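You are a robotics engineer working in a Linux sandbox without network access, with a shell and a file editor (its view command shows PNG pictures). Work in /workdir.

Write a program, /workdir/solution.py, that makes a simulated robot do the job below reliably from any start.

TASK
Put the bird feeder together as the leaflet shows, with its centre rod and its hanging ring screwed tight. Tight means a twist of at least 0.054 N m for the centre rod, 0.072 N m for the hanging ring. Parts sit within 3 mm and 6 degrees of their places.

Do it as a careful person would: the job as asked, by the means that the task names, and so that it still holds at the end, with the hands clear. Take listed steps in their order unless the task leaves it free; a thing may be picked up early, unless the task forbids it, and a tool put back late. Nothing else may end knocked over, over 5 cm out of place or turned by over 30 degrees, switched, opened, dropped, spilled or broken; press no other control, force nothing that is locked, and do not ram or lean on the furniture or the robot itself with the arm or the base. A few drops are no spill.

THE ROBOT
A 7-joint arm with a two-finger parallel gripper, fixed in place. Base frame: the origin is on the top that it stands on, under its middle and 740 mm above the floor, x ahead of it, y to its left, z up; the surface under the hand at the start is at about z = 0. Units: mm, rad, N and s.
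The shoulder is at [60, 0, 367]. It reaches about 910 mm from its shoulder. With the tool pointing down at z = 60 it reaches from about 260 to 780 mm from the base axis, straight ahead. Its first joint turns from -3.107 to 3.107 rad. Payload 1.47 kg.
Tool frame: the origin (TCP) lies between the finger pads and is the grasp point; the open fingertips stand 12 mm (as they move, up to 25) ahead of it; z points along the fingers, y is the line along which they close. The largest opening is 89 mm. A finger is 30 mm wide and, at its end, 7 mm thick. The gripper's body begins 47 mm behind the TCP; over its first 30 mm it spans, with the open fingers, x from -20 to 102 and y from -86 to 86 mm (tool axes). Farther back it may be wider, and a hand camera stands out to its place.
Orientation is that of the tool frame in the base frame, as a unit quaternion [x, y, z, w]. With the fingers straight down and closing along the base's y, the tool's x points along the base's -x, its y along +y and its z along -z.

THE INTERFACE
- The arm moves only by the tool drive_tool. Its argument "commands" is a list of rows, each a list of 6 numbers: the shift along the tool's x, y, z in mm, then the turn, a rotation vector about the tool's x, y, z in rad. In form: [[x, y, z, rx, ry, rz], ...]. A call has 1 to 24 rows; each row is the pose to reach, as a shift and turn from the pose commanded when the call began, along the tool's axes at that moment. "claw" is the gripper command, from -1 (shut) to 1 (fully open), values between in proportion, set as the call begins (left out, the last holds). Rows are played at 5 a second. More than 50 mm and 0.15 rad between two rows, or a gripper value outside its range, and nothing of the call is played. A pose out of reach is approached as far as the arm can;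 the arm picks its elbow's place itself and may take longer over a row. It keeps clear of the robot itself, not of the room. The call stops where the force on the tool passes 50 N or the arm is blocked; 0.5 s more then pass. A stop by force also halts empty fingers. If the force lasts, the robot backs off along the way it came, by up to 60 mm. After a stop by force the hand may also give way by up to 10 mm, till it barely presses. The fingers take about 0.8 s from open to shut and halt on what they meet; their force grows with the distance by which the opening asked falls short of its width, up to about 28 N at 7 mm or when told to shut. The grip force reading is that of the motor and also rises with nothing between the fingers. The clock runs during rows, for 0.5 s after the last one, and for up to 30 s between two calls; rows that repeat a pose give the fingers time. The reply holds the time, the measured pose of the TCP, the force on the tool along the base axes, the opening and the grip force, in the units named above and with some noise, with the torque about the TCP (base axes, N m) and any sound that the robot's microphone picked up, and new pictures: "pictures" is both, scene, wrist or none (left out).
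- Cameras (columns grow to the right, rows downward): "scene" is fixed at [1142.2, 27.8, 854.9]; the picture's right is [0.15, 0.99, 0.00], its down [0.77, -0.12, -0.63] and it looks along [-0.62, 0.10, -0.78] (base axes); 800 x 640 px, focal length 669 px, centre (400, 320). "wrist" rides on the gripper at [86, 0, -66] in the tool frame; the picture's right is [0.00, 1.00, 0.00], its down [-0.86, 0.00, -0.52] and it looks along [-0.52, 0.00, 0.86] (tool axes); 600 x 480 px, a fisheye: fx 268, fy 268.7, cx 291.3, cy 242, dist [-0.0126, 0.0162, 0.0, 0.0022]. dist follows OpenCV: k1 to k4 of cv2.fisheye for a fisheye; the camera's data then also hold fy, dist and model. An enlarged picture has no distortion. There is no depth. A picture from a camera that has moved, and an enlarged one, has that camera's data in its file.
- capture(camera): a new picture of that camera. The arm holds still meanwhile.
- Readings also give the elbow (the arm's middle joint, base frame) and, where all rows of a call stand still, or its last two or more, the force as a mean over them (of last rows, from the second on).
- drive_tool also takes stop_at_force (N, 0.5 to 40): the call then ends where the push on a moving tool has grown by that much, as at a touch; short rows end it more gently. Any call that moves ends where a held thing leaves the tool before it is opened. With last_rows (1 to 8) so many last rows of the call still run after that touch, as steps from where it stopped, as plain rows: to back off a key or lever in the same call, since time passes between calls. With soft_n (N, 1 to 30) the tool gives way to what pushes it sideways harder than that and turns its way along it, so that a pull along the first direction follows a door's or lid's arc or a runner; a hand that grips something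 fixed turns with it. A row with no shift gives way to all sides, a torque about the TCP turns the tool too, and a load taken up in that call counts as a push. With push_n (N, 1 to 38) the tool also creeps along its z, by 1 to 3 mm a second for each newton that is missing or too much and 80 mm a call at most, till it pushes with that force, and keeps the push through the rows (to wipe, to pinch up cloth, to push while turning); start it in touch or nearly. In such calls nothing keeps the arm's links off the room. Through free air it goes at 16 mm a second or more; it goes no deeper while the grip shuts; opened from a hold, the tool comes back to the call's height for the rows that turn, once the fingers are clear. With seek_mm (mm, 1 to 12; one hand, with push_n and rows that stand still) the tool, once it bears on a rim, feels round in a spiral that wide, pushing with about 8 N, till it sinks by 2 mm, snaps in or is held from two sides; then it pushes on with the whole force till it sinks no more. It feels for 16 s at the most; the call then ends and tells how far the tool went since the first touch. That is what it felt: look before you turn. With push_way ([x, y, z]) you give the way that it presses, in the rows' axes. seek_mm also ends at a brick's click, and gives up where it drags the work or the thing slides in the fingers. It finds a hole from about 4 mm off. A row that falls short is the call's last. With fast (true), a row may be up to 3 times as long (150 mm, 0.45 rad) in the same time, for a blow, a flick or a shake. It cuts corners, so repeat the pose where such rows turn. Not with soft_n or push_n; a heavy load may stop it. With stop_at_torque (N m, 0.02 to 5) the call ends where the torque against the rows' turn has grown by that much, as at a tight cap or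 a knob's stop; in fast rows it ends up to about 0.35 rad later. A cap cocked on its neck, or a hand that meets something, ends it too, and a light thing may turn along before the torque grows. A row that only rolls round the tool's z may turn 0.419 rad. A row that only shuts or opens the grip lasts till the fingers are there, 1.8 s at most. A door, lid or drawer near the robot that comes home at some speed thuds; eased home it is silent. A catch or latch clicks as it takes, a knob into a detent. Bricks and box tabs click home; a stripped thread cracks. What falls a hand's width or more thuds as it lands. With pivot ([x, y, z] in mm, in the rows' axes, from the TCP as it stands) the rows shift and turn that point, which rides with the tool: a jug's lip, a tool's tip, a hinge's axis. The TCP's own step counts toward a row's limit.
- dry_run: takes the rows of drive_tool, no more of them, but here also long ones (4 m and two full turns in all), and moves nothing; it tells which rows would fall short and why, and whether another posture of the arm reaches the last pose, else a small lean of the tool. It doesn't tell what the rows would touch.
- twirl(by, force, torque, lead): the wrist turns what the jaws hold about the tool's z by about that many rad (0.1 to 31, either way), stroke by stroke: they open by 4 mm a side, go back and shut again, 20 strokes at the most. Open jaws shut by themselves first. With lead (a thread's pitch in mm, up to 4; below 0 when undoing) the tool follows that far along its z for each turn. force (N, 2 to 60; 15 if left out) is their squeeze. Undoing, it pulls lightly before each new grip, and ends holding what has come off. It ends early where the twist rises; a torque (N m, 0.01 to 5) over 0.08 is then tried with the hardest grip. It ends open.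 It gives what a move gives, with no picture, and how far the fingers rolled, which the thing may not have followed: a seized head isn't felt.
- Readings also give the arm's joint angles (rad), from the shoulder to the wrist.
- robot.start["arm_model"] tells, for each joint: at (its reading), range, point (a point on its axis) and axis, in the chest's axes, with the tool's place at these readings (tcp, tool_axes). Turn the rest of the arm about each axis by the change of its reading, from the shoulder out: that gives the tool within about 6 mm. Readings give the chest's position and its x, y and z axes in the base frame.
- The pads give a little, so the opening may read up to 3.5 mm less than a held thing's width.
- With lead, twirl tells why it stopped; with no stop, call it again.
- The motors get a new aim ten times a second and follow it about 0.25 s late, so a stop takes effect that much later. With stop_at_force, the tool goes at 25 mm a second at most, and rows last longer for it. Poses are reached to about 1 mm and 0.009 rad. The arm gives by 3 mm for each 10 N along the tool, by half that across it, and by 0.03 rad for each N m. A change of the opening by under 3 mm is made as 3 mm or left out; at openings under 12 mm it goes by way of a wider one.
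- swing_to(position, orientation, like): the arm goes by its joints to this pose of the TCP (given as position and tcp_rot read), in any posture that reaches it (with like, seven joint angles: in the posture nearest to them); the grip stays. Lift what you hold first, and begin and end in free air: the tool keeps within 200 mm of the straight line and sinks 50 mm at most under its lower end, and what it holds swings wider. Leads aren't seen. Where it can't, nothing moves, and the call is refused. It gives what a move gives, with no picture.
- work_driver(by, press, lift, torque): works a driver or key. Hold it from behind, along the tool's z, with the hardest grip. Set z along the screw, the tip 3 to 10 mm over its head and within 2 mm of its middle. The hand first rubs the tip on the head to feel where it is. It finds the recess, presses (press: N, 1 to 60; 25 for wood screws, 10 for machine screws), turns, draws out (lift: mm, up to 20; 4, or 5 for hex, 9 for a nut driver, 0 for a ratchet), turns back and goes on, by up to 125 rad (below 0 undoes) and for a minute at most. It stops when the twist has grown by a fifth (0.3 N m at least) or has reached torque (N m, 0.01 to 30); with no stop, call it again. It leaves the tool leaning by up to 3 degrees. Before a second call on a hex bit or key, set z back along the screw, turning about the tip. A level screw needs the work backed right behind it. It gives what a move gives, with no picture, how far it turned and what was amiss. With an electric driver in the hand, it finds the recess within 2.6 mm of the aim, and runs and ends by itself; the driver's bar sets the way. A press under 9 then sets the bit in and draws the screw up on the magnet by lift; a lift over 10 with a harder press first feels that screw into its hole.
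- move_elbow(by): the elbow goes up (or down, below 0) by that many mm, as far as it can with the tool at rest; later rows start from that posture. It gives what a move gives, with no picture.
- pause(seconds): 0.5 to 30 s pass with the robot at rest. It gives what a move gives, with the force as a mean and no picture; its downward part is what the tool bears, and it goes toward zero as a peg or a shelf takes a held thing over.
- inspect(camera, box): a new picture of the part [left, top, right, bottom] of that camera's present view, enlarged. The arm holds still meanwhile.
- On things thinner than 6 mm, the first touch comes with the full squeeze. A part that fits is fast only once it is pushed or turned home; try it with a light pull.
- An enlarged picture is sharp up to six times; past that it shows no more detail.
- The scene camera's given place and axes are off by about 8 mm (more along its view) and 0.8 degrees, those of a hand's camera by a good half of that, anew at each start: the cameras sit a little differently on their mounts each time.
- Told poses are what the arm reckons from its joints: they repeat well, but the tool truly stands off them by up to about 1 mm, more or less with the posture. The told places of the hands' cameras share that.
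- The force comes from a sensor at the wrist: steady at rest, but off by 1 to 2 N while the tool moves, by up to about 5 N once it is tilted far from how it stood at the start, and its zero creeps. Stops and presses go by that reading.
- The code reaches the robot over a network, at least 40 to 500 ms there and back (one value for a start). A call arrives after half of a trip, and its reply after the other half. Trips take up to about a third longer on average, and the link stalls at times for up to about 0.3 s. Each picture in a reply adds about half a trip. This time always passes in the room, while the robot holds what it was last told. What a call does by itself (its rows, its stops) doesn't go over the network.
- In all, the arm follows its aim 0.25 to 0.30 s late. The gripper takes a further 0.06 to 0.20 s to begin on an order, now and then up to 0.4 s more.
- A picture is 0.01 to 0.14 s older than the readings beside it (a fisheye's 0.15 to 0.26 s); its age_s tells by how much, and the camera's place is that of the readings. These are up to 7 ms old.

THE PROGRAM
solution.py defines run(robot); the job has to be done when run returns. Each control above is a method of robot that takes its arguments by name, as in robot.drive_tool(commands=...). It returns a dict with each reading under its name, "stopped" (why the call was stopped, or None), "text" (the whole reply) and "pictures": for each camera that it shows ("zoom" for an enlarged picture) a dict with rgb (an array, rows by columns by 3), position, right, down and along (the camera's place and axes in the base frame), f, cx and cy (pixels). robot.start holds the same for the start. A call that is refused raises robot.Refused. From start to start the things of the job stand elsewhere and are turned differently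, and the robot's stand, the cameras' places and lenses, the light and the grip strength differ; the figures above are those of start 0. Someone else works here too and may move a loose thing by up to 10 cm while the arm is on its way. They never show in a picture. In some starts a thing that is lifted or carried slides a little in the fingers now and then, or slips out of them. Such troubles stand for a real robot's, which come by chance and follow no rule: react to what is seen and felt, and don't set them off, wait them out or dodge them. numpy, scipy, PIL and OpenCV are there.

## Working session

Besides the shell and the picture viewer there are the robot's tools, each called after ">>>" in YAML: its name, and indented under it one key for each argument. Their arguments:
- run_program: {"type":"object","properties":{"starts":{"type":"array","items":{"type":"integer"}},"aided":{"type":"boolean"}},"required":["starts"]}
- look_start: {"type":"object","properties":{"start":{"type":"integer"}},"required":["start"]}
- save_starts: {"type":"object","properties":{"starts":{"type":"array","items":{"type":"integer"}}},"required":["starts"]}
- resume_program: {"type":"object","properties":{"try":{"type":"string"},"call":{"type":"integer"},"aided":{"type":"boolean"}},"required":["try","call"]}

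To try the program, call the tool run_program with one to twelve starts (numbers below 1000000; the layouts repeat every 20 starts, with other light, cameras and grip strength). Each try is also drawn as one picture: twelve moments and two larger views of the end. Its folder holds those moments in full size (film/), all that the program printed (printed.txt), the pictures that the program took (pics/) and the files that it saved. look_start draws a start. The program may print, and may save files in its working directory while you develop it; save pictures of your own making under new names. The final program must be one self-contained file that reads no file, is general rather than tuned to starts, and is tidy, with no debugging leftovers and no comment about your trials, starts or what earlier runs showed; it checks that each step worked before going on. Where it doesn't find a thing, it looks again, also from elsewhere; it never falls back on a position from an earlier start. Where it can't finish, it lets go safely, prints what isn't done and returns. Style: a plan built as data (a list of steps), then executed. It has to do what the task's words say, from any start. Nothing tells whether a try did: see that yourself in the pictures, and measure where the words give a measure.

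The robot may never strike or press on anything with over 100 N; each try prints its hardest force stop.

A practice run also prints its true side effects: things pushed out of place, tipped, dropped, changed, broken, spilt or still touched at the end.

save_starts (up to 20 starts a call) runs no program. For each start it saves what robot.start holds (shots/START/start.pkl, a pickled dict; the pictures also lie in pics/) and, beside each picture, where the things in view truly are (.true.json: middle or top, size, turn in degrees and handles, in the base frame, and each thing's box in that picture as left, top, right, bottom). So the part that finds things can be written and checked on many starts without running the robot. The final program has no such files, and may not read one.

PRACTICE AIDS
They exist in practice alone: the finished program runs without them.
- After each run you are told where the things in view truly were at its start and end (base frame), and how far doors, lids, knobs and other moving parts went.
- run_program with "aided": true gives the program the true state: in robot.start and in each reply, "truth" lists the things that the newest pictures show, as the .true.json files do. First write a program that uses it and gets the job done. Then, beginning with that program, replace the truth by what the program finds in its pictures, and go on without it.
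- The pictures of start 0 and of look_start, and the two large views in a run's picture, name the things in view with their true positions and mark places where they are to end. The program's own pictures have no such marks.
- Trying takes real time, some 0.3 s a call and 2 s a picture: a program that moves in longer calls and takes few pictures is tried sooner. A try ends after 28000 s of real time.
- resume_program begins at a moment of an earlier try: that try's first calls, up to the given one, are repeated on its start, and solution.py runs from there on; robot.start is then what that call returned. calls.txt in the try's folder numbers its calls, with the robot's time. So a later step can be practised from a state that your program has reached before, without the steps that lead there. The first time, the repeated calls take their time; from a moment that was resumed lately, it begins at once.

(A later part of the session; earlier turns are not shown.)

```bash
cd /workdir; cat src/e_sight.py
```

```text
# ---------------------------------------------------------------- finding the things

# Where to look first for the things around the feeder base: in its frame, and how far around.
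AROUND_BASE = {"rack": ((220, -90, 0), 90), "tray": ((-260, -20, 0), 90), "leaflet": ((0, 200, 0), 130)}

# How far a fit may be expected to shift and turn a thing.
FLAT = (3, 3, 0.2, 0.001, 0.001, 0.03)
SLIGHT = (1.5, 1.5, 0.5, 0.001, 0.001, 0.012)
SEATED = (0.6, 0.6, 0.6, 0.008, 0.008, 0.015)
IN_PADS = (1.5, 1.5, 0.3, 0.02, 0.02, 0.02)

# Shares of a part's outline that the pictures bear out: it is worth a closer look, it counts as seen, a search ends.
LIKELY, SHOWN, SURE = 0.5, 0.6, 0.68

# A search that finds nothing for sure is made anew from other sides, and over another radius.
SEARCHES = (((1.0, -1.0), 180), ((0.3, -1.7), 250), ((1.7, -0.3), 210))


def kind_of(name):
    return name.split()[0]


def recognise(view):
    """The base, the trays and the leaflet where one picture shows them, or None."""
    def shown(body):
        return support(body, [view], within=2)

    bases = [search(Body(SHAPES["base"], pose(spot)), [view], 60, np.pi / 4, finest=2) for spot in green_spots(view)]
    for base in sorted(bases, key=shown, reverse=True):
        guesses = [{name: search(Body(SHAPES[name], base.pose @ spin(side) @ pose(place)), [view], reach, 0.25, finest=3)
                    for name, (place, reach) in AROUND_BASE.items()} for side in QUARTERS]
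        found = max(guesses, key=lambda guess: sum(map(shown, guess.values())))
        dbg("recognise", "%.2f" % shown(base), xyz(base.pose), ["%.2f" % shown(body) for body in found.values()])
        if shown(base) > 0.5 and np.mean([shown(body) for body in found.values()]) > 0.5:
            return dict(found, base=base)
    return None


class Sight:
    """Looks for the things and keeps their places up to date. feeder names the parts that are in place."""

    def __init__(self, arm, space):
        self.arm, self.space, self.things = arm, space, space.things
        self.feeder, self.mistaken, self.fruitless = ["base"], [], 0

    def viewpoint(self, point, distance, side, pitch, earlier):
        """A free tool pose from which the hand camera faces a point, apart from earlier views."""
        joints, eye, ahead = self.arm.joints, self.arm.mount[:3, 3], self.arm.mount[:3, 2]
        options = itertools.product(np.arange(-2.0, 2.01, 0.25), (-0.3, 0, 0.25, 0.5, 0.75, 1.0), (1.0, 1.3, 1.7))
        screens = [self.things[name] for name in ("leaflet", "stand")]
        for turned, tilt, scale in sorted(options, key=lambda o: abs(o[0] - side) + 1.5 * abs(o[1] - pitch) + 2 * o[2]):
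            axes = pointing_down(joints.bearing(point) + turned, tilt)
            tool = pose(point - axes @ (eye + scale * distance * ahead), axes)
            if any(unit(point - view.eye) @ axes @ ahead > np.cos(0.42) for view in earlier):
                continue
            angles = joints.solve(tool)
            if (angles is not None and joints.strain(angles) < 0.25
                    and not any(body.hides(point[None], carry(tool, eye))[0] for body in screens)
                    and self.space.free(tool, angles, WIDEST, 25)):
                return tool
        raise Trouble("no viewpoint is in reach")

    def views(self, points, distance, margin, sides, pitch):
        """Pictures of some points from several sides."""
        views, middle = [], (points.min(0) + points.max(0)) / 2
        for side in sides if self.arm.angles[6] * sides[0] < 0 else sides[::-1]:
            self.space.travel(self.viewpoint(middle, distance, side, pitch, views))
            if self.arm.held:
                self.arm.rest()
            else:
                self.arm.fingers(WIDEST)
            views.append(self.arm.look(points, margin))
        return views

    def views_afar(self, points, margin, sides=(1.0, -1.0)):
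        """Two pictures of a wide area; from so far off, they agree with each other less well."""
        views = self.views(points, 370, margin, sides, 0.25)
        for view in views:
            view.slack = 0.8
        return views

    def covers(self, *names):
        """All that may hide the named things."""
        return self.space.others(*names) + ([self.arm.load] if self.arm.held else [])

    def shows(self, name, body, views):
        """How well the pictures bear out a part's outline and colour, from 0 to 1."""
        colour = colouring(body, views, kind_of(name))[0]
        return support(body, views, self.covers(name)) * min(0.4 + 2 * colour, 1)

    # The first look round

    def sketch(self):
        """Places the base, the trays and the leaflet roughly. As the room isn't known yet, the hand only rises for this."""
        arm = self.arm
        for height in (420, 490):
            arm.line(raised(arm.tool, max(height - arm.tool[2, 3], 0)), rest=2)
            scene = View(arm.robot.capture(camera="scene")["pictures"]["scene"], covers=[arm.hand])
            found = recognise(scene) or recognise(arm.view(arm.robot.capture(camera="wrist")["pictures"]["wrist"]))
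            if found:
                self.things.update(found, room=Body(SHAPES["room"], found["rack"].pose))
                for kind, holders in HOLDERS.items():
                    for number, holder in enumerate(holders, 1):
                        self.things[f"{kind} {number}"] = Body(SHAPES[kind], found["rack"].pose @ holder)
                return scene
        raise Trouble("the feeder base and the trays were not found")

    def calibrate(self):
        """Finds how the hand camera really sits, from pictures of the base all around.

        The base's x is taken away from the robot, so that the panes that are hardest to reach come first.
        """
        base, mount, views, apparent = self.things["base"], self.arm.mount, [], []
        way = -1 if self.arm.angles[6] > 0 else 1
        for side, pitch, reach in ((1.9, 0, 60), (0.7, 0.5, 20), (-0.5, 0, 20), (-1.9, 0, 20)):
            views += self.views(base.vertices, 230, reach, [way * side], pitch)
            base = at_best_range(search(base, views[-1:], reach, 0.08), views[-1], 18)
            base = refine(base, views[-1:], (5, 5, 5, 0.01, 0.01, 0.03), windows=(2, 1.5, 1, 1))
            dbg("base view %.2f" % support(base, views[-1:]), xyz(base.pose))
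            if support(base, views[-1:]) < 0.5:
                raise Trouble("the feeder base is not where it was seen")
            apparent.append(base.pose)
            base = Body(base.shape, level(base.pose))

        def unpack(numbers):
            return mount @ nudge(numbers[:6], (6,) * 3 + (0.01,) * 3), base.pose @ nudge(numbers[6:], (9, 9, 0.15, 0, 0, 0.03))

        def placed(numbers):
            camera, place = unpack(numbers)
            return [view.pose @ inv(view.tool @ camera) @ place for view in views]

        numbers = fit_outlines([(base.shape, view, ()) for view in views], placed, 12, (1.0, 1.5, 1.0, 1.0, 0.8, 0.8), apparent)
        dbg("calibrated", np.array([support(Body(base.shape, at), [view], within=0.9) for at, view in zip(placed(numbers), views)]), xyz(unpack(numbers)[1]))
        if min(support(Body(base.shape, at), [view], within=0.9) for at, view in zip(placed(numbers), views)) < 0.6:
            raise Trouble("the pictures of the feeder base do not agree")
        self.arm.mount, place = unpack(numbers)
        table = sample(views[1].colours(), views[1].project(base.centre + 108 * around(UP, 60)))
        self.arm.tint = np.median(table, 0) * (1, 1, 0)
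        shift = (place - self.things["base"].pose)[:3, 3] * (1, 1, 0)
        for body in self.space.others("base", *FIXED):
            body.pose = shifted(body.pose, shift)
        outward = self.arm.joints.bearing(place[:3, 3])
        self.things["base"].pose = level(place) @ spin(min(QUARTERS, key=lambda side: abs(wrap(heading(place) + side - outward))))

    def survey(self):
        """Finds the base, the trays, the leaflet and the parts."""
        scene = self.sketch()
        self.calibrate()
        for tray in ("rack", "tray"):
            views = self.relocate(tray, 30)
            names = [step.name for step in PLAN[::-1] if (kind_of(step.name) in HOLDERS) == (tray == "rack")]
            lost = [name for name in names if name not in self.things or self.near(name, self.things[name].pose, views)[0] < SHOWN]
            dbg("survey", tray, xyz(self.things[tray].pose), "lost", lost)
            for name in lost:
                self.things.pop(name, None)
            for name in lost:
                shown, body = self.spot(name, views, self.things[tray].centre, 230)
                if shown > LIKELY:
                    self.things[name] = body
        measured = [self.things["base"], *self.space.others("base", "leaflet", *FIXED)]
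        register(scene, Body(Group(measured), measured[0].pose), 60)
        self.things["leaflet"] = search(self.things["leaflet"], [scene], 35, 0.08, finest=2)
        self.arm.scene = scene

    # The base and the trays

    def members(self, guide):
        return self.feeder if guide == "base" else [guide]

    def whole(self, guide):
        """The feeder as far as it is built, or a tray, as one body."""
        return Body(Group([self.things[name] for name in self.members(guide)]), self.things[guide].pose)

    def follow(self, guide, views):
        """The pose in which the feeder or a tray appears in pictures, or None if it is not about where it was."""
        body, covers = self.whole(guide), self.covers(*self.members(guide))
        if len(borne_out(body, views, covers)) < 30:
            return body.pose
        seen, shown = refit(body, views, SLIGHT, covers, 6, 0.05)
        dbg("follow", guide, "%.2f" % shown, (xyz(seen.pose) - xyz(body.pose))[:4])
        if shown < 0.42:
            return None
        self.space.move(guide, seen.pose)
        return seen.pose

    def relocate(self, guide, reach=110.0):
        """Looks for the feeder or a tray from two sides; returns the pictures."""
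        for reach in (reach, 130):
            body = self.whole(guide)
            views = self.views_afar(body.vertices, max(reach, 60))
            seen = refine(search(body, views, reach, reach / 300), views, FLAT)
            dbg("relocate", guide, "%.2f" % support(seen, views, within=1.2), xyz(seen.pose))
            if support(seen, views, within=1.2) > 0.5:
                self.space.move(guide, seen.pose)
                return views
        raise Trouble(f"the {guide} was not found")

    # The parts

    def near(self, name, place, views):
        """How well a part shows very near a pose, upright or leaning in a holder; and the part as it is seen there."""
        body, covers, wobble = Body(SHAPES[kind_of(name)], place), self.covers(name), KINDS[kind_of(name)].wobble
        fits = []
        for angle in {0, wobble, -wobble}:
            seen = refine(turned(body, carry(place, 9 * UP), angle * place[:3, 0]), views, SEATED, covers)
            fits.append((support(seen, views, covers) - 0.1 * (angle != 0), seen))
        return max(fits, key=score)

    def above(self, name, place, views, reach):
        """The same for a part that may not have sunk all the way down to the pose."""
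        lifted = best_of([Body(SHAPES[kind_of(name)], place)], views, self.covers(name), np.outer(np.arange(2, reach), UP), 1.0)
        down, up = (self.near(name, at, views) for at in (place, lifted.pose))
        dbg("above", name, "%.2f" % down[0], (down[1].pose - place)[:3, 3], "%.2f" % up[0], (up[1].pose - place)[2, 3].round(1))
        return up if up[0] > down[0] + 0.12 else down

    def fit_loose(self, name, body, views, reach):
        """How well a loose part shows, and the part: standing on the floor under it, or else leaning."""
        covers = self.covers(name)
        leaning = lean_into_place(body, views, covers, reach)
        fits = [(self.shows(name, leaning, views) - 0.08, leaning)] if lean(leaning.pose) > 0.06 else []
        for start in (body, leaning):
            if lean(start.pose) < 0.3:
                standing = Body(body.shape, level(start.pose, self.space.floor_at(start.centre)))
                standing = refine(search(standing, views, reach, 0.25, covers), views, FLAT, covers)
                standing.pose = level(standing.pose, self.space.floor_at(standing.centre))
                fits.append((self.shows(name, standing, views), standing))
        best = max(fits, key=score)[1]
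        return self.shows(name, best, views), best

    def doubt(self, shown, body):
        """A sighting counts for less where one like it has proved false."""
        return shown - 0.15 * sum(other.shape is body.shape and alike(body, other) for other in self.mistaken), body

    def spot(self, name, views, middle, reach, best=(0, None)):
        """The best sighting of a part whose place isn't known. The holders come first, and what could not rest so last."""
        kind, bare = kind_of(name), [view.without(self.covers(name)) for view in views]
        for holder in (self.things["rack"].pose @ holder for holder in HOLDERS.get(kind, ())):
            if self.space.vacant(kind, holder, name):
                shown, body = self.near(name, holder, views)
                best = max(best, self.doubt(shown + 0.12, body), key=score)
        for tilt in KINDS[kind].tilts:
            if best[0] < (0.62 if tilt and kind not in HOLDERS else 0.8):
                for body in hunt(kind, bare, middle * (1, 1, 0) + 3 * UP, reach, rad(tilt)):
                    if best[0] < 0.8:
                        shown, body = self.fit_loose(name, body, bare, 9)
                        dbg("  loose %.2f" % shown, xyz(body.pose), self.space.steady(name, body))
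                        best = max(best, self.doubt(shown * (1 if self.space.steady(name, body) else 0.6), body), key=score)
        dbg("spot", name, "%.2f" % best[0], best[1] and xyz(best[1].pose))
        return best

    def find(self, step, place):
        """Looks for a part around a place, then all over the work: in its seat, in a holder or loose."""
        name, best, (sides, radius) = step.name, (0, None), SEARCHES[self.fruitless % len(SEARCHES)]
        middles = sorted((self.things[guide].centre for guide in GUIDES), key=lambda middle: norm(middle - place))
        for middle in (place, *middles):
            middle = middle * (1, 1, 0) + 20 * UP
            views = self.views_afar(middle + radius * around(UP, 8), 20, sides)
            for guide in GUIDES:
                if norm(self.things[guide].centre - middle) < 220 and self.follow(guide, views) is None:
                    self.relocate(guide)
            seat = self.things["base"].pose @ step.seat
            turns = np.arange(0, np.pi, 0.2) if name == "ring" else [0]
            finds = [self.above(name, seat @ spin(angle), views, step.mouth - seat[2, 3]) for angle in turns]
            best = max([best, *(self.doubt(*find) for find in finds if find[0] > SHOWN)], key=score)
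            best = self.spot(name, views, middle, radius + 30, best)
            if best[0] > SURE:
                break
        self.fruitless += best[0] < SURE
        if best[0] < LIKELY:
            raise Trouble("the part was not found")
        self.things[name] = best[1]

    def keep(self, name, shown, body, complaint):
        """Notes a part's place if it shows well enough there, and else forgets it."""
        if shown < SHOWN:
            self.mistaken.append(self.things.pop(name))
            raise Trouble(complaint, self.mistaken[-1].centre)
        self.things[name] = body

    def study(self, name):
        """Measures a part that lies or leans, from three sides and close by, starting from several guesses."""
        body, best = self.things[name], (0, None)
        views = self.views(body.vertices, 220, 25, (1.5, 0.0, -1.5), 0.1)
        length = body.pose[:3, np.ptp(body.shape.vertices, axis=0).argmax()]
        for twist in (0 * UP, np.pi * UP, 0.5 * length, -0.5 * length, np.pi * length, 0.2 * UP, -0.2 * UP):
            if best[0] < 0.86:
                seen = self.fit_loose(name, turned(body, body.centre, twist), views, 8)[1]
                best = max(best, (support(seen, views, self.covers(name)), seen), key=score)
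                dbg("study", name, "%.2f" % support(seen, views, self.covers(name)), xyz(seen.pose), seen.centre)
        self.keep(name, *best, "the part is not where it was seen")

    def confirm(self, name):
        """Measures a part from where the hand hovers over it. A standing pane shows edge on: what bears it tells more."""
        body, guide = self.things[name], self.space.bearer(self.things[name].centre)
        if guide and body.shape.clear and lean(body.pose) < 0.2:
            return self.check(name, guide, inv(self.things[guide].pose) @ body.pose, 3)
        views = [self.arm.look(body.vertices, 14)]
        seen, shown = refit(body, views, FLAT, self.covers(name), 5, 0.06)
        dbg("confirm", name, "%.2f" % shown, (xyz(seen.pose) - xyz(body.pose))[:4])
        self.keep(name, shown, seen, "the part is not where it was seen")

    def check(self, name, guide, seat, reach):
        """Looks whether a part stands at a pose in the guide's frame, or above it."""
        views = [self.arm.look(self.things[name].vertices, 20), self.arm.look(self.whole(guide).vertices, 10)]
        frame = self.follow(guide, views)
        if frame is None:
            views = self.relocate(guide)
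            frame = self.things[guide].pose
        shown, seen = self.above(name, frame @ seat, views, reach)
        seen.pose = self.things[guide].pose @ inv(frame) @ seen.pose
        self.keep(name, shown, seen, "the part does not show in its place")

    def side_view(self, guide, frame):
        """The fixed camera's view of the part in the fingers, set right by the feeder or the tray under it."""
        points = self.arm.load.vertices
        under = guide and Body(self.whole(guide).shape, frame)
        if under:
            points = np.r_[points, under.vertices[norm((under.vertices - points.mean(0))[:, :2], axis=1) < 110]]
        view = self.arm.watch(points, 15)
        if under:
            register(view, under, 6, self.covers(*self.members(guide)))
            dbg("side view %.2f" % support(under, [view], self.covers(*self.members(guide))), carry(inv(view.pose), under.centre) - carry(inv(self.arm.scene.pose), under.centre), 1000 * turn_of(inv(view.pose) @ self.arm.scene.pose))
        view.slack = 0.7 if under else 2.0
        return view

    def measure_load(self, views, grip, doubted=False):
        """Measures how the part sits in the fingers, where it may have slid or rolled; tells whether it shows there."""
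        load, covers = self.arm.load, self.space.others()
        pads = pose(carry(load.pose, grip.point), self.arm.tool[:3, :3] @ turn((np.pi / 2, 0, 0)))
        for reach, swing in ((8, 0.2), (25, 1.2)):
            rivals = [search(load, views, reach, swing, covers, pads, 0.7), load]
            for k, axis in itertools.product((0, 1), np.eye(3)):
                pivot, axis = carry(rivals[k].pose, grip.point), rivals[k].pose[:3, :3] @ axis
                if abs(axis @ pads[:3, 2]) < 0.3:
                    rolls = [turned(rivals[k], pivot, angle * axis) for angle in grid(swing, 0.025)]
                    rivals[k] = best_of(rolls, views, covers, np.zeros((1, 3)), 1.0)
            slides = np.r_[np.outer(either(4, 8, 12), UP), np.outer(either(2.5, 5, 8), unit(np.cross(pads[:3, 2], UP)))]
            rivals += [Body(load.shape, shifted(load.pose, slide)) for slide in slides]
            seen, shown = best_fit(load, rivals, views, IN_PADS, covers, pads, 4 if doubted else 12)
            if shown > 0.7:
                break
        dbg("load %.2f" % shown, (inv(pads) @ seen.pose @ inv(load.pose) @ pads)[:3, 3], np.degrees(turn_of(inv(pads) @ seen.pose @ inv(load.pose) @ pads)), ["%.2f/%d" % (support(seen, [view], covers), len(borne_out(seen, [view], covers))) for view in views])
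        if shown > 0.5:
            self.arm.held = Body(load.shape, inv(self.arm.tool) @ seen.pose)
        return shown > 0.5

    def review(self):
        """Looks at the finished feeder from three sides; names the parts that do not show in their places."""
        views = self.views(self.whole("base").vertices, 330, 15, (1.7, 0.0, -1.7), 0.5)
        if self.follow("base", views) is None:
            return list(self.feeder)
        hits = {name: borne_out(self.things[name], views, self.covers(name), 1.5) for name in self.feeder}
        dbg("review", {name: (len(hit), round(hit.mean(), 2) if len(hit) else 0) for name, hit in hits.items()})
        return [name for name, hit in hits.items() if len(hit) > 30 and hit.mean() < 0.3]
```

```bash
cd /workdir; cat src/c_vision.py
```

```text
# ---------------------------------------------------------------- seeing

class View:
    """A picture with the pose of its camera (x right, y down, z ahead).

    tint is the table's colour in it; slack tells by how much its place may be off against the other pictures'.
    """

    def __init__(self, picture, tool=None, mount=None, covers=(), tint=(-0.08, 0.08, 0)):
        self.rgb, self.tint, self.slack = picture["rgb"], tint, 0.0
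        self.focal = np.array([picture["f"], picture.get("fy", picture["f"])])
        self.middle = np.array([picture["cx"], picture["cy"]])
        self.bend = picture.get("dist") if picture.get("model") == "fisheye" else None
        self.size = np.array(self.rgb.shape[1::-1])
        self.tool, self.covers = tool, list(covers)
        self.pose = told_pose(picture) if tool is None else tool @ mount
        self.tones = np.sqrt(self.rgb.astype(np.float32) + 4) * 16
        self.tones *= 170 / np.percentile(self.tones, 75)
        self.cache = {}
        self.open = self.inside(np.dstack(np.meshgrid(*map(np.arange, self.size)))).astype(np.float32)

    @property
    def eye(self):
        return self.pose[:3, 3]

    def pixels(self, local):
        """Picture places of points given in the camera's frame."""
        if self.bend is None:
            flat = local[..., :2] / np.maximum(local[..., 2:], 1e-3)
        else:
            out = norm(local[..., :2], axis=-1, keepdims=True) + 1e-9
            angle = np.arctan2(out, local[..., 2:])
            flat = local[..., :2] / out * angle * np.polyval([*self.bend[::-1], 1], angle ** 2)
        return self.middle + self.focal * flat

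    def project(self, points):
        return self.pixels((points - self.eye) @ self.pose[:3, :3])

    def inside(self, pixels, margin=4):
        within = ((pixels > margin) & (pixels < self.size - 1 - margin)).all(-1)
        if self.bend is not None:
            within &= norm(pixels - self.middle, axis=-1) < 1.07 * self.focal[0] - margin
        return within

    def scale(self, point):
        """Pixels to a millimetre at a point."""
        offset = point - self.eye
        return self.focal[0] / max(norm(offset) if self.bend is not None else offset @ self.pose[:3, 2], 1.0)

    def blurred(self, sigma):
        sigma = round(max(sigma, 0.8), 1)
        if sigma not in self.cache:
            self.cache[sigma] = cv2.GaussianBlur(self.tones, (0, 0), sigma)
        return self.cache[sigma]

    def colours(self):
        """Red and blue against green, and the brightness against the picture's, as logarithms."""
        logs = np.log(cv2.GaussianBlur(self.rgb.astype(np.float32), (0, 0), 1.0) + 6)
        green = logs[..., 1:2]
        return np.concatenate([logs[..., [0, 2]] - green, green - np.percentile(green, 65)], -1)

    def likeness(self, kind):
        """From 0 to 1, how much each pixel has the colour of a kind of part."""
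        if kind not in self.cache:
            middle, spread = COLOURS[kind]
            self.cache[kind] = np.exp(-0.5 * (((self.colours() - self.tint - middle) / spread) ** 2).sum(-1)).astype(np.float32)
        return self.cache[kind]

    def without(self, bodies):
        """A copy in which a search passes over the bodies."""
        view = copy.copy(self)
        view.open = self.open.copy()
        for body in (*self.covers, *bodies):
            for solid in body.shape.solids:
                local = carry(inv(self.pose) @ body.pose, solid.points)
                local = local[local[:, 2] > 0.3 * norm(local, axis=1)]
                if len(local) > 2 and solid.vertices[:, 2].max() > body.shape.floor:
                    hull = cv2.convexHull(self.pixels(local).round().astype(np.int32))
                    cv2.fillConvexPoly(view.open, hull, 0)
                    cv2.polylines(view.open, [hull], True, 0, 2)
        return view

    def sees(self, points, covers=()):
        seen = self.inside(self.project(points))
        for body in (*self.covers, *covers):
            if not body.shape.clear and seen.any():
                seen[seen] = ~body.hides(points[seen], self.eye)
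        return seen


def told_pose(picture):
    u, _, v = np.linalg.svd(np.array([picture["right"], picture["down"], picture["along"]]).T)
    return pose(picture["position"], u @ v)


def sample(image, pixels):
    """The image's values at any array of picture places."""
    flat = np.clip(pixels, -1e4, 1e4).reshape(-1, 2).astype(np.float32)
    grid = np.resize(flat, (len(flat) // 2048 + 1, 2048, 2))
    values = cv2.remap(image, grid, None, cv2.INTER_LINEAR, borderMode=cv2.BORDER_REPLICATE)
    return values.reshape(grid.shape[0] * 2048, -1)[:len(flat)].reshape(*pixels.shape[:-1], -1)


def visible_edges(body, view, covers, spacing=6.0):
    """The body's edge points that the view shows, so many pixels apart or more, with their normals in the picture."""
    eye, step = carry(inv(body.pose), view.eye), max(spacing / view.scale(body.centre), 0.8)
    points, ways = body.shape.outline(eye, step)
    shown = ~body.shape.hides(points, eye)
    points, ways = carry(body.pose, points[shown]), ways[shown] @ body.pose[:3, :3].T
    course = (view.project(points + 0.1 * step * ways) - view.project(points)) / 0.1
    shares = np.minimum(norm(course, axis=1) / spacing, 1) * view.sees(points, covers)
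    kept = np.diff(np.cumsum(shares).round(), prepend=0) > 0
    return points[kept], unit(course[kept])[:, ::-1] * (-1, 1)


@dataclass
class Match:
    """Edge points of a body and where one view shows edges next to them."""
    points: np.ndarray
    normals: np.ndarray
    pixels: np.ndarray
    weights: np.ndarray
    scale: float

    def misses(self, view, points):
        return ((view.project(points) - self.pixels) * self.normals).sum(-1) / self.scale


def match_edges(body, view, covers, window):
    points, normals = visible_edges(body, view, covers)
    scale = view.scale(body.centre)
    if not len(points):
        return Match(points, normals, normals, np.zeros(0), scale)
    pixels, reach = view.project(points), max(window * scale, 1.5)
    steps = np.arange(-reach - 1, reach + 1.01, 0.5)
    across = pixels[:, None] + steps[:, None] * normals[:, None]
    course = (normals[:, ::-1] * (1, -1))[:, None]
    profile = np.mean([sample(view.blurred(0.8), across + k * course) for k in (-2, 0, 2)], 0)
    slope, steps = norm(profile[:, 2:] - profile[:, :-2], axis=2), steps[1:-1]
    peaks = (slope[:, 1:-1] >= slope[:, 2:]) & (slope[:, 1:-1] >= slope[:, :-2])
    merit = peaks * np.sqrt(slope[:, 1:-1]) * np.exp(-0.85 * (steps[1:-1] / reach) ** 2)
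    best, rows = merit.argmax(1) + 1, np.arange(len(points))
    before, top, after = (slope[rows, best + k] for k in (-1, 0, 1))
    offset = steps[best] + np.clip(0.25 * (before - after) / np.minimum(before - 2 * top + after, -1e-6), -0.3, 0.3)
    weights = np.clip((top - 1.8) / 4, 0, 1) * (merit.max(1) > 0)
    return Match(points, normals, pixels + offset[:, None] * normals, weights, scale)


def edge_hits(body, view, covers, within=0.6):
    """For each visible point of the body's outline, whether the picture has an edge there; and its normal."""
    match = match_edges(body, view, covers, 2 * within + view.slack / 2)
    shifts = view.slack * plane_grid((1, 1), 1 / 3).reshape(-1, 3)[:, :2] if view.slack else np.zeros((1, 2))
    near = abs(match.misses(view, match.points) - shifts @ match.normals.T) < max(within, 0.8 / match.scale)
    return max(np.minimum(2 * match.weights, 1) * near, key=np.sum), match.normals


def borne_out(body, views, covers=(), within=0.6):
    return np.concatenate([edge_hits(body, view, covers, within)[0] for view in views])


def evidence(body, view, covers):
    """The outline's points that a picture bears out, less the others. Many that run the same way count as a few."""
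    hits, normals = edge_hits(body, view, covers)
    return ((2 * hits - 1) * np.minimum(14 / (abs(normals @ normals.T) > 0.97).sum(1), 1)).sum()


def support(body, views, covers=(), within=0.6):
    """The share of the body's visible outline that the pictures bear out."""
    hits = borne_out(body, views, covers, within)
    return hits.sum() / max(len(hits), 25)


def fit_outlines(sightings, placed, size, windows, first=None):
    """Fits some numbers, each expected near 0 with a spread of 1, to edges in pictures.

    sightings holds (shape, view, covers); placed(numbers) gives the pose of each shape.
    first holds the poses at which edges are sought the first time, if other than these.
    """
    change = np.zeros(size)
    for window in windows:
        poses, first = first or placed(change), None
        matches = [match_edges(Body(shape, at), view, covers, window) for (shape, view, covers), at in zip(sightings, poses)]
        points = [carry(inv(at), match.points) for at, match in zip(poses, matches)]
        trust = np.concatenate([match.weights * min(1.0, 40 / (len(match.points) + 1)) for match in matches]) / 0.2 ** 2
        if len(trust) < 6:
            break

        def misses(numbers):
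            return np.concatenate([match.misses(view, carry(at, local)) for match, (_, view, _), at, local
                                   in zip(matches, sightings, placed(numbers), points)])

        for _ in range(4):
            miss = misses(change)
            slopes = np.array([(misses(change + 1e-3 * step) - miss) / 1e-3 for step in np.eye(size)]).T
            weights = trust / (1 + (miss / max(0.35 * window, np.median(abs(miss)))) ** 2)
            change -= np.linalg.solve(slopes.T * weights @ slopes + np.eye(size), slopes.T @ (weights * miss) + change)
    return change


def nudge(numbers, freedom):
    change = numbers * np.array(freedom, float)
    return pose(change[:3], change[3:])


def refine(body, views, freedom, covers=(), axes=None, windows=(1.6, 1.1, 0.8, 0.6)):
    """The body, moved to fit the pictures.

    freedom holds the expected errors in three shifts and three turns along axes;
    these are the base frame's, at the body's middle, if left out.
    """
    axes = pose(body.centre) if axes is None else axes

    def moved(numbers):
        return axes @ nudge(numbers[:6], freedom) @ inv(axes) @ body.pose

    def placed(numbers):
        at = moved(numbers)
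        return [shifted(at, view.slack * view.pose[:3, :2] @ shift) for view, shift in zip(views, numbers[6:].reshape(-1, 2))]

    sightings = [(body.shape, view, covers) for view in views]
    return Body(body.shape, moved(fit_outlines(sightings, placed, 6 + 2 * len(views), windows)))


def best_fit(body, rivals, views, freedom, covers, axes=None, lead=12):
    """The body as fitted where it is, and its support.

    A rival place wins if it fits worse in no view, and better by a margin that grows, up to lead, the less likely it is.
    """
    axes = pose(body.centre) if axes is None else axes
    fits = [refine(start, views, freedom, covers, axes) for start in (body, *rivals)]
    merits = np.array([[evidence(fit, view, covers) for view in views] for fit in fits])
    gains = merits - merits[0]
    changes = [inv(axes) @ fit.pose @ inv(body.pose) @ axes for fit in fits]
    surprises = np.array([norm(np.r_[change[:3, 3], turn_of(change)] / freedom) ** 2 for change in changes])
    margins = gains.sum(1) + 2 * np.minimum(gains, 0).sum(1) - np.clip(1.5 * (surprises - surprises[0]), 4, lead)
    dbg("merits", merits.round(0).tolist(), np.array([norm(fit.vertices - fits[0].vertices, axis=1).max() for fit in fits[1:]]).round(1)) if len(rivals) > 1 and margins.max() > -4 else 0
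    best = fits[margins.argmax() if margins.max() > 0 else 0]
    return best, support(best, views, covers)


def refit(body, views, freedom, covers, reach, swing):
    return best_fit(body, [search(body, views, reach, swing, covers, finest=0.7)], views, freedom, covers)


def contrasts(body, views, covers, shifts, step):
    """For each shift of the body and each point of its outline, how strongly the picture changes across it."""
    columns = [np.zeros((len(shifts), 1))]
    for view in views:
        reach = max(0.6 * step * view.scale(body.centre), 1.2)
        points, normals = visible_edges(body, view, covers, max(7.0, 2 * reach))
        if len(points):
            pixels, image = view.project(points + shifts[:, None]), view.blurred(0.45 * reach)
            change = norm(sample(image, pixels + reach * normals) - sample(image, pixels - reach * normals), axis=2)
            columns.append(change / (change + 14) * sample(view.open, pixels)[..., 0])
    return np.hstack(columns)


def turned(body, pivot, rotation):
    return Body(body.shape, pose(pivot, rotation) @ pose(-pivot) @ body.pose)


def best_of(bodies, views, covers, shifts, step):
    """Of some bodies, each tried at some shifts, the one whose outline shows best."""
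    best = -np.inf, None
    for body in bodies:
        merits = (contrasts(body, views, covers, shifts, step) - 0.25).sum(1)
        best = max(best, (merits.max(), Body(body.shape, shifted(body.pose, shifts[merits.argmax()]))), key=score)
    return best[1]


def grid(reach, step):
    count = int(np.ceil(reach / step - 1e-6))
    return np.arange(-count, count + 1) * step


def plane_grid(reach, step):
    x, y = np.meshgrid(grid(reach[0], step), grid(reach[1], step))
    return np.stack([x, y, 0 * x], -1)


def search(body, views, reach, swing=0.0, covers=(), axes=None, finest=1.0):
    """Slides and turns the body in the x-y plane of axes to where its outline shows best."""
    axes = pose(body.centre) if axes is None else axes
    pivot, step = carry(inv(body.pose), axes[:3, 3]), max(finest, reach / 10, body.shape.radius * swing / 24)
    while True:
        turns = [turned(body, carry(body.pose, pivot), angle * axes[:3, 2]) for angle in grid(swing, 1.5 * step / body.shape.radius)]
        body = best_of(turns, views, covers, plane_grid((reach, reach), step).reshape(-1, 3) @ axes[:3, :3].T, step)
        if step <= finest:
            return body
        reach, swing = 1.5 * step, min(swing, 2 * step / body.shape.radius)
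        step = max(finest, step / 2.5)


def at_best_range(body, view, reach):
    """Moves the body toward the camera or away from it, to where its outline has the size that the picture shows."""
    sight = unit(body.centre - view.eye)
    bodies = [Body(body.shape, shifted(body.pose, length * sight)) for length in grid(reach, 1.5)]
    return search(best_of(bodies, [view], (), plane_grid((5, 5), 1.0).reshape(-1, 3), 1.0), [view], 2, 0.03, finest=0.7)


def register(view, body, reach, covers=()):
    """Corrects the pose of a picture that is up to reach off, so that it shows a body where that is."""
    axes, pixel = pose(body.centre, view.pose[:3, :3]), max(1 / view.scale(body.centre), 0.5)
    seen = search(body, [view], reach, reach / 1000, covers, axes, 1.4 * pixel)
    freedom = reach * np.array([1, 1, 1, 0.002, 0.002, 0.002])
    seen = refine(seen, [view], freedom, covers, axes, pixel * np.array([4, 4, 3, 3, 2, 2, 1.5]))
    view.pose = body.pose @ inv(seen.pose) @ view.pose


def green_spots(view):
    """Where on the table a picture shows the largest green patches."""
    points = plane_grid((700, 900), 6.0) + (400, 0, 14)
    green, pixels = np.clip((view.tint - view.colours())[..., :2].min(-1) / 0.15, 0, 1), view.project(points)
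    green = cv2.GaussianBlur(sample(green.astype(np.float32), pixels)[..., 0] * view.inside(pixels), (0, 0), 7.5)
    for _ in range(3):
        spot = points.reshape(-1, 3)[green.argmax()]
        green[norm(points - spot, axis=2) < 130] = 0
        yield spot * (1, 1, 0)


def colouring(body, views, kind, shifts=np.zeros((1, 3))):
    """For each shift of the body, how much its inside has the colour of its kind in every picture."""
    points = carry(body.pose, body.shape.core) + shifts[:, None]
    shares = [sample(view.likeness(kind) * view.open, view.project(points))[..., 0].mean(1) for view in views]
    return np.mean(shares, 0)


def resting(kind, tilt, yaw, place):
    """A loose part tipped about its x axis, with its middle over a place on which it rests."""
    body = Body(SHAPES[kind], spin(yaw) @ pose(rotation=(tilt, 0, 0)))
    body.pose = shifted(body.pose, place - (*body.centre[:2], body.vertices[:, 2].min()))
    return body


def hunt(kind, views, middle, reach, tilt):
    """The likeliest places of a loose part within reach of a point."""
    shape, step = SHAPES[kind], 4.0
    shifts, finds = plane_grid((reach, reach), step).reshape(-1, 3), []
    period = 2 * np.pi if tilt else 2 * np.pi / len(KINDS[kind].turns)
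    for yaw in np.arange(0, period, min(1.6 * step / shape.radius, 0.5)):
        body = resting(kind, tilt, yaw, middle)
        colour = 0.15 + colouring(body, views, kind, shifts)
        near = np.argsort(-colour)[:len(shifts) // (1 if kind in ("pane", "rod") else 12)]
        edges = [contrasts(body, views, (), some, step).mean(1) for some in np.array_split(shifts[near], len(near) // 3000 + 1)]
        scores = colour[near] * np.concatenate(edges) ** 2
        finds += [(scores[k], Body(shape, shifted(body.pose, shifts[near[k]]))) for k in np.argsort(-scores)[:6]]
    chosen = []
    for _, body in sorted(finds, key=score, reverse=True):
        if len(chosen) < 3 and not any(alike(body, other) for other in chosen):
            chosen.append(body)
    return chosen


def alike(a, b):
    return norm(a.centre - b.centre) < 0.5 * a.shape.radius and a.pose[:3, 2] @ b.pose[:3, 2] > 0.7


def lean_into_place(body, views, covers, reach):
    """Fits a part that may lie in any way: it is turned about one axis after another, and slid all ways each time."""
    for step, swing in ((reach / 4, 0.3), (reach / 7, 0.15), (0.7, 0.06)):
        shifts = np.array(list(itertools.product(grid(4 * step, step), repeat=3)))
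        for axis in (UP, *around(UP, 4)[:2] @ turn((0, 0, heading(body.pose))).T):
            turns = [turned(body, body.centre, angle * axis) for angle in grid(swing, 1.3 * step / body.shape.radius)]
            body = best_of(turns, views, covers, shifts[shifts[:, 2] >= min(-2 * step - body.vertices[:, 2].min(), 0)], step)
    return refine(body, views, (1.5, 1.5, 1.5, 0.04, 0.04, 0.04), covers, windows=(1.2, 0.9, 0.7, 0.6))
```

```bash
cd /workdir; cat dev/hook.py dev/x1.py; ls runs | tail -20; cat runs/025_start41/printed.txt; grep -n "refused" -B3 -A3 runs/025_start41/dbg.log | head -120
```

```text
# ======== development hooks (not part of the final program)
import pickle as _pk, time as _time, traceback as _tb, sys as _sys
np.set_printoptions(precision=2, suppress=True, linewidth=220)
_LOG = []; _CALLS = [0]; _STATE = {}
def xyz(T): return np.r_[T[:3, 3], np.degrees(heading(T)), np.degrees(lean(T))].round(2)
class _Robot:
    def __init__(s, r): s.r = r; s.start = r.start; s.Refused = r.Refused; s.f = open('calls.log', 'w')
    def __getattr__(s, name):
        def call(**k):
            t = _time.time(); a = getattr(s.r, name)(**k); _CALLS[0] += 1
            if a.get('truth'): _STATE['truth'] = a['truth']
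            kk = {x: y for x, y in k.items() if x not in ('commands', 'like', 'orientation')}
            extra = [l for l in a['text'].split('\n') if l.split(':')[0] not in ('time', 'position', 'tcp_rot', 'ft_force', 'moment', 'finger_gap', 'grasp_force', 'joint angles', 'elbow', 'chest position', 'chest axes', "joints allow a turn about the tool's z of")] if name not in ('inspect', 'capture') else ''
            if name in ('inspect', 'capture'): print(_CALLS[0], name, kk, 'pic', len(_LOG), file=s.f, flush=True)
            else: print(_CALLS[0], name, kk, len(k.get('commands', ())), np.array(k['commands'][-1]) if 'commands' in k else '', '->', a.get('time'), a.get('position'), 'f', a.get('ft_force'), 'm', a.get('moment'), 'gap', a.get('finger_gap'), 'q', np.array(a.get('joint angles', [])), extra, '%.1fs' % (_time.time() - t), file=s.f, flush=True)
            return a
        return call
_view_init = View.__init__
def _init(self, picture, tool=None, mount=None, *a, **k):
    _view_init(self, picture, tool, mount, *a, **k)
    arm = _STATE.get('arm'); space = _STATE.get('space')
    self.index = len(_LOG)
    _LOG.append(dict(pic=picture, tint=self.tint, tool=tool, mount=mount, call=_CALLS[0], opening=arm and arm.opening, truth=_STATE.get('truth'),
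                     held=arm and arm.held and (_kind(arm.held), arm.held.pose.copy()),
                     things=space and {n: b.pose.copy() for n, b in space.things.items()}, at=arm and arm.tool, scene=arm and arm.scene and arm.scene.pose))
    with open('log.stream', 'ab') as f: _pk.dump(_LOG[-1], f)
    if len(_LOG) > 8: _LOG[-1] = None
View.__init__ = _init
def _kind(body): return [k for k, v in SHAPES.items() if v is body.shape][0]
_space_init = Space.__init__
def _sinit(self, arm): _space_init(self, arm); _STATE.update(arm=arm, space=self)
Space.__init__ = _sinit
_DBG = open('dbg.log', 'w')
def dbg(*a): _print('#%d' % (_CALLS[0] + _STATE.get('call0', 0)), 'p%d' % (len(_LOG) - 1), *a, file=_DBG, flush=True)
_print = print
def print(*a, **k):
    _print(*a, **k)
    if not k: dbg('!!', *a)
_run = run
def run(robot):
    t = _time.time()
    try:
        (dev_main if 'dev_main' in globals() else _run)(_Robot(robot))
    except Exception:
        _tb.print_exc(file=_sys.stdout); _tb.print_exc(file=_DBG); _DBG.flush()
    finally:
        sp = _STATE.get('space')
        _pk.dump(dict(things=sp and {n: b.pose for n, b in sp.things.items()}, mount=sp and sp.arm.mount), open('log.pkl', 'wb'))
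        print('calls', _CALLS[0], 'pictures', len(_LOG), 'real %.0f s' % (_time.time() - t), 'cpu %.0f s' % _time.process_time(), 'MB %.0f' % (__import__('resource').getrusage(0).ru_maxrss / 1e3))

def _save(job, tag):
    _pk.dump(dict(things={n: b.pose for n, b in job.things.items()}, mount=job.arm.mount, tint=job.arm.tint, feeder=job.sight.feeder, call=_CALLS[0] + _STATE.get('call0', 0),
                  wrist={k: v for k, v in _LOG[0]['pic'].items()}, scene=job.arm.scene.pose, scene_pic=_STATE['scene_pic']), open('state_%s.pkl' % tag.replace(' ', ''), 'wb'))
    print('==', tag, 'call', _CALLS[0] + _STATE.get('call0', 0), 'real %.0f' % (_time.time() - _T0))
_T0 = _time.time()
def dev_main(robot):
    if RESUME:
        st = _pk.load(open(RESUME, 'rb')); robot.start.setdefault('pictures', {})['wrist'] = st['wrist']; _STATE['call0'] = st['call']
    job = Job(robot)
    if RESUME:
        job.things.update({n: Body(SHAPES[kind_of(n)], p) for n, p in st['things'].items()}); job.arm.mount = st['mount']; job.arm.tint = st['tint']; job.sight.feeder[:] = st['feeder']; _STATE['scene_pic'] = st['scene_pic']; job.arm.scene = View(st['scene_pic']); job.arm.scene.pose = st['scene']
    else:
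        job.survey(); _STATE['scene_pic'] = _LOG[job.arm.scene.index]['pic']; _save(job, 'survey')
    for step in PLAN:
        if LAST == 'survey': return
        if step.name not in job.sight.feeder:
            job.fit(step); _save(job, step.name)
            if step.name == LAST: return
    print('review', job.sight.review())
024_start22
024_start23
024_start24
024_start25
024_start28
024_start31
024_start32
024_start34
025_start21
025_start23
025_start31
025_start34
025_start41
025_start44
025_start45
025_start46
025_start49
025_start51
025_start52
025_start58
== survey call 26 real 346
== rod 1 call 94 real 526
cone: there is no clear way for the arm
cone: there is no clear way for the arm
== cone call 127 real 641
== post 1 call 147 real 694
== post 2 call 167 real 745
post 3: no grip is in reach
== post 3 call 201 real 867
== post 4 call 254 real 1058
== pane 1 call 279 real 1141
== pane 2 call 303 real 1230
== pane 3 call 326 real 1337
== pane 4 call 352 real 1439
== perch 1 call 374 real 1495
== perch 2 call 464 real 1718
== perch 3 call 489 real 1786
== perch 4 call 512 real 1837
== frame call 535 real 1926
== roof call 557 real 1990
== washer call 582 real 2069
== ring call 672 real 2711
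review []
calls 681 pictures 167 real 2735 s cpu 359 s MB 364
85-#94 p19 plan cone final grip 8 [783.4  -34.53  52.31 108.4 ]
86-#99 p20 confirm cone 0.98 [-0.26 -0.87  0.23 -0.01]
87-#102 p20 gap 17.6 [0.2 0.8 2.1]
88:#103 p20 swing refused [582.81  33.13 352.47 -47.83 136.01] [-0.21  0.71  0.08  1.05  0.45  1.98  0.75]
89:#104 p20 swing refused [582.81  33.13 352.47 -47.83 136.01] [-0.21  0.71  0.08  1.05  0.45  1.98  0.75]
90:#104 p20 swing refused [582.81  33.13 422.47 -47.83 136.01] [-0.22  0.78  0.09  0.74  0.5   2.19  0.87]
91:#105 p20 swing refused [615.5   -2.87 292.83 -47.83 136.01] [-0.25  0.96  0.09  0.79  0.41  2.01  0.71]
92-#105 p20 !! cone: there is no clear way for the arm
93:#105 p20 swing refused [615.5   -2.87 292.83 -47.83 136.01] [-0.25  0.96  0.09  0.79  0.41  2.01  0.71]
94:#106 p20 swing refused [615.5   -2.87 292.83 -47.83 136.01] [-0.25  0.96  0.09  0.79  0.41  2.01  0.71]
95:#106 p20 swing refused [582.81  33.13 422.47 -47.83 136.01] [-0.22  0.78  0.09  0.74  0.5   2.19  0.87]
96:#107 p20 swing refused [615.5   -2.87 292.83 -47.83 136.01] [-0.25  0.96  0.09  0.79  0.41  2.01  0.71]
97-#107 p20 !! cone: there is no clear way for the arm
98:#107 p20 swing refused [615.5   -2.87 292.83 -47.83 136.01] [-0.25  0.96  0.09  0.79  0.41  2.01  0.71]
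99:#108 p20 swing refused [615.5   -2.87 292.83 -47.83 136.01] [-0.25  0.96  0.09  0.79  0.41  2.01  0.71]
100:#109 p20 swing refused [582.81  33.13 352.47 -47.83 136.01] [-0.21  0.71  0.08  1.05  0.45  1.98  0.75]
101-#115 p22 follow base 0.84 [-0.31 -0.85  0.28  0.29]
102-#116 p23 side view 0.86 [-0.84 -0.1   3.72] [-8.84 -9.43  2.19]
103-#116 p23 merits [[65.0, 62.0], [64.0, 64.0], [60.0, 60.0], [-20.0, 8.0], [-8.0, -11.0], [-22.0, -44.0], [-8.0, -46.0], [-34.0, -55.0], [-7.0, -53.0], [36.0, -36.0], [61.0, 57.0], [37.0, -55.0], [63.0, 62.0], [44.0, -56.0], [-9.0, -43.0]] [ 2.8  5.4  3.9  5.   8.1  9.4 12.  13.9  4.4  1.1  5.9  0.8  6.9  7.4]
```

```bash
cd /workdir; sed -n 95,116p runs/025_start41/calls.log | cut -c1-330; grep -n -i "refus" runs/025_start41/calls.txt | head; sed -n 100,125p runs/025_start41/calls.txt | cut -c1-300; grep -c "swing refused" runs/02*/dbg.log
```

```text
95 drive_tool {'claw': -0.348314606741573} 2 [0. 0. 0. 0. 0. 0.] -> 229.0 [577.0, 41.1, 222.3] f [-0.3, 0.1, -0.2] m [-0.01, -0.05, 0.0] gap 28.8 q [ 0.39  0.3  -0.34  1.99  0.13  0.87  1.73] ['mean force: [-0.3, 0.09, -0.14]'] 2.8s
96 drive_tool {} 3 [ -0.05   0.63 -49.77   0.     0.     0.  ] -> 230.3 [576.7, 41.3, 273.1] f [-0.2, 0.1, -0.1] m [-0.01, -0.04, 0.0] gap 28.8 q [ 0.4   0.23 -0.35  1.93  0.09  1.    1.75] [] 1.1s
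97 swing_to {'position': [769.803743876906, 6.334085700546389, 96.91350630958837]} 0  -> 234.4 [769.8, 6.4, 96.3] f [0.5, 1.0, 1.3] m [0.0, 0.11, -0.07] gap 28.8 q [ 0.33  1.16 -0.22  1.08 -0.71  0.97 -1.22] [] 2.9s
98 drive_tool {} 1 [0. 0. 0. 0. 0. 0.] -> 235.3 [769.8, 6.1, 96.2] f [0.1, 0.5, 1.5] m [0.06, 0.07, -0.01] gap 28.8 q [ 0.33  1.16 -0.22  1.08 -0.71  0.97 -1.22] ['mean force: [0.08, 0.59, 1.52]'] 0.6s
99 inspect {'camera': 'wrist', 'box': [234, 144, 360, 269]} pic 20
100 drive_tool {} 1 [-0.8  -0.53 22.21  0.    0.   -0.  ] -> 237.2 [775.2, -8.8, 82.4] f [-0.1, 0.6, 1.4] m [0.05, 0.04, 0.0] gap 28.8 q [ 0.3   1.2  -0.22  1.04 -0.71  0.95 -1.23] [] 1.3s
101 drive_tool {'stop_at_force': 7} 12 [ 0.12 -0.15 40.11  0.    0.   -0.  ] -> 241.1 [782.7, -35.9, 52.7] f [0.2, 0.8, 1.4] m [0.03, 0.08, -0.04] gap 28.8 q [ 0.25  1.29 -0.23  0.96 -0.71  0.92 -1.24] [] 2.5s
102 drive_tool {'claw': -1.0} 2 [0. 0. 0. 0. 0. 0.] -> 242.5 [782.7, -34.9, 52.7] f [0.2, 0.8, 2.1] m [0.03, 0.12, -0.05] gap 17.6 q [ 0.25  1.29 -0.23  0.96 -0.71  0.92 -1.24] ['mean force: [0.21, 0.74, 1.76]'] 2.2s
103 drive_tool {'stop_at_force': 14} 5 [-10.09  -0.14 -11.27   0.     0.     0.  ] -> 244.1 [782.5, -34.9, 67.3] f [-0.1, 0.4, 1.0] m [0.06, 0.05, 0.01] gap 17.6 q [ 0.26  1.25 -0.23  0.99 -0.71  0.93 -1.25] [] 2.3s
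104 drive_tool {} 3 [-34.45  -0.12 -35.77   0.     0.    -0.  ] -> 246.0 [782.4, -34.8, 117.3] f [0.3, 0.5, 1.1] m [0.06, 0.1, -0.04] gap 17.6 q [ 0.26  1.13 -0.22  1.07 -0.71  0.95 -1.29] [] 2.0s
105 drive_tool {} 3 [  0.08  -0.05 -70.07   0.     0.    -0.  ] -> 248.1 [767.1, 11.6, 168.7] f [0.1, 1.1, 1.2] m [0.0, 0.06, -0.04] gap 17.6 q [ 0.34  1.   -0.21  1.15 -0.7   1.04 -1.28] [] 2.0s
106 drive_tool {} 3 [-35.2    0.17 -36.75  -0.    -0.     0.  ] -> 249.8 [767.2, 11.9, 218.9] f [0.1, 0.8, 1.5] m [0.05, 0.08, -0.03] gap 17.6 q [ 0.34  0.93 -0.2   1.15 -0.69  1.1  -1.33] [] 2.0s
107 drive_tool {} 3 [  0.01   0.32 -70.27   0.     0.    -0.  ] -> 251.8 [752.1, 58.1, 269.4] f [0.3, 0.8, 1.1] m [0.01, 0.09, -0.05] gap 17.6 q [ 0.41  0.86 -0.18  1.12 -0.67  1.23 -1.35] [] 1.9s
108 drive_tool {} 3 [-34.82   0.25 -36.05   0.     0.     0.  ] -> 253.6 [752.5, 58.6, 319.7] f [0.4, 0.7, 1.3] m [0.05, 0.1, -0.04] gap 17.6 q [ 0.41  0.82 -0.18  1.04 -0.66  1.32 -1.42] [] 1.8s
109 drive_tool {} 3 [-34.69   0.5  -36.36   0.     0.     0.  ] -> 255.2 [753.1, 58.7, 369.3] f [0.1, 1.0, 1.4] m [0.03, 0.08, -0.03] gap 17.6 q [ 0.41  0.82 -0.18  0.91 -0.64  1.42 -1.5 ] [] 1.9s
110 swing_to {'position': [478.6348997618865, 32.78628005962416, 350.0]} 0  -> 257.9 [478.7, 33.2, 349.5] f [0.0, 0.1, -0.2] m [-0.01, 0.01, 0.0] gap 17.6 q [ 0.14 -0.18 -0.06  2.17 -0.01  1.16 -0.43] [] 3.8s
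111 swing_to {'position': [582.8132436993524, 33.126922386377245, 292.47332134554597]} 0  -> 260.0 [583.1, 33.1, 292.9] f [-0.4, 0.6, -0.1] m [-0.03, -0.04, 0.0] gap 17.6 q [-0.2   0.72  0.06  1.19  0.44  1.84  0.68] [] 3.1s
112 drive_tool {} 3 [34.75 -0.02 36.04  0.    0.   -0.  ] -> 261.2 [582.5, 33.7, 242.5] f [-0.5, 0.6, -0.4] m [-0.01, -0.03, 0.0] gap 17.6 q [-0.19  0.76  0.06  1.26  0.43  1.73  0.63] [] 1.7s
113 drive_tool {} 1 [0. 0. 0. 0. 0. 0.] -> 262.1 [582.5, 33.6, 242.7] f [-0.6, 0.5, -0.3] m [-0.01, -0.05, -0.02] gap 17.6 q [-0.19  0.76  0.06  1.26  0.43  1.73  0.63] ['mean force: [-0.5, 0.51, -0.31]'] 1.0s
114 inspect {'camera': 'wrist', 'box': [204, 141, 398, 334]} pic 21
115 inspect {'camera': 'wrist', 'box': [141, 0, 446, 305]} pic 22
116 inspect {'camera': 'scene', 'box': [285, 179, 479, 373]} pic 23
100 237.2 s drive_tool
101 241.1 s drive_tool
102 242.5 s drive_tool
103 244.1 s drive_tool
104 246.0 s drive_tool
105 248.1 s drive_tool
106 249.8 s drive_tool
107 251.8 s drive_tool
108 253.6 s drive_tool
109 255.2 s drive_tool
110 257.9 s swing_to
111 260.0 s swing_to
112 261.2 s drive_tool
113 262.1 s drive_tool
114 262.2 s inspect
115 262.3 s inspect
116 263.2 s inspect
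117 266.9 s drive_tool
118 272.4 s drive_tool
119 277.8 s drive_tool
120 283.2 s drive_tool
121 288.7 s drive_tool
122 293.6 s drive_tool
123 295.1 s drive_tool
124 296.5 s drive_tool
125 298.1 s drive_tool
runs/020_start2/dbg.log:0
runs/020_start3/dbg.log:0
runs/020_start5/dbg.log:0
runs/020_start6/dbg.log:1
runs/020_start8/dbg.log:1
runs/020_start9/dbg.log:0
runs/021_start2/dbg.log:0
runs/022_start10/dbg.log:2
runs/022_start11/dbg.log:0
runs/022_start12/dbg.log:0
runs/022_start13/dbg.log:0
runs/022_start14/dbg.log:0
runs/022_start16/dbg.log:0
runs/022_start17/dbg.log:0
runs/022_start18/dbg.log:0
runs/022_start19/dbg.log:2
runs/024_start11/dbg.log:0
runs/024_start14/dbg.log:0
runs/024_start20/dbg.log:0
runs/024_start21/dbg.log:0
runs/024_start22/dbg.log:0
runs/024_start23/dbg.log:0
runs/024_start24/dbg.log:0
runs/024_start25/dbg.log:0
runs/024_start28/dbg.log:1
runs/024_start31/dbg.log:2
runs/024_start32/dbg.log:0
runs/024_start34/dbg.log:1
runs/025_start21/dbg.log:0
runs/025_start23/dbg.log:0
runs/025_start31/dbg.log:0
runs/025_start34/dbg.log:1
runs/025_start41/dbg.log:11
runs/025_start44/dbg.log:2
runs/025_start45/dbg.log:0
runs/025_start46/dbg.log:2
runs/025_start49/dbg.log:0
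runs/025_start51/dbg.log:0
runs/025_start52/dbg.log:0
runs/025_start58/dbg.log:0
```

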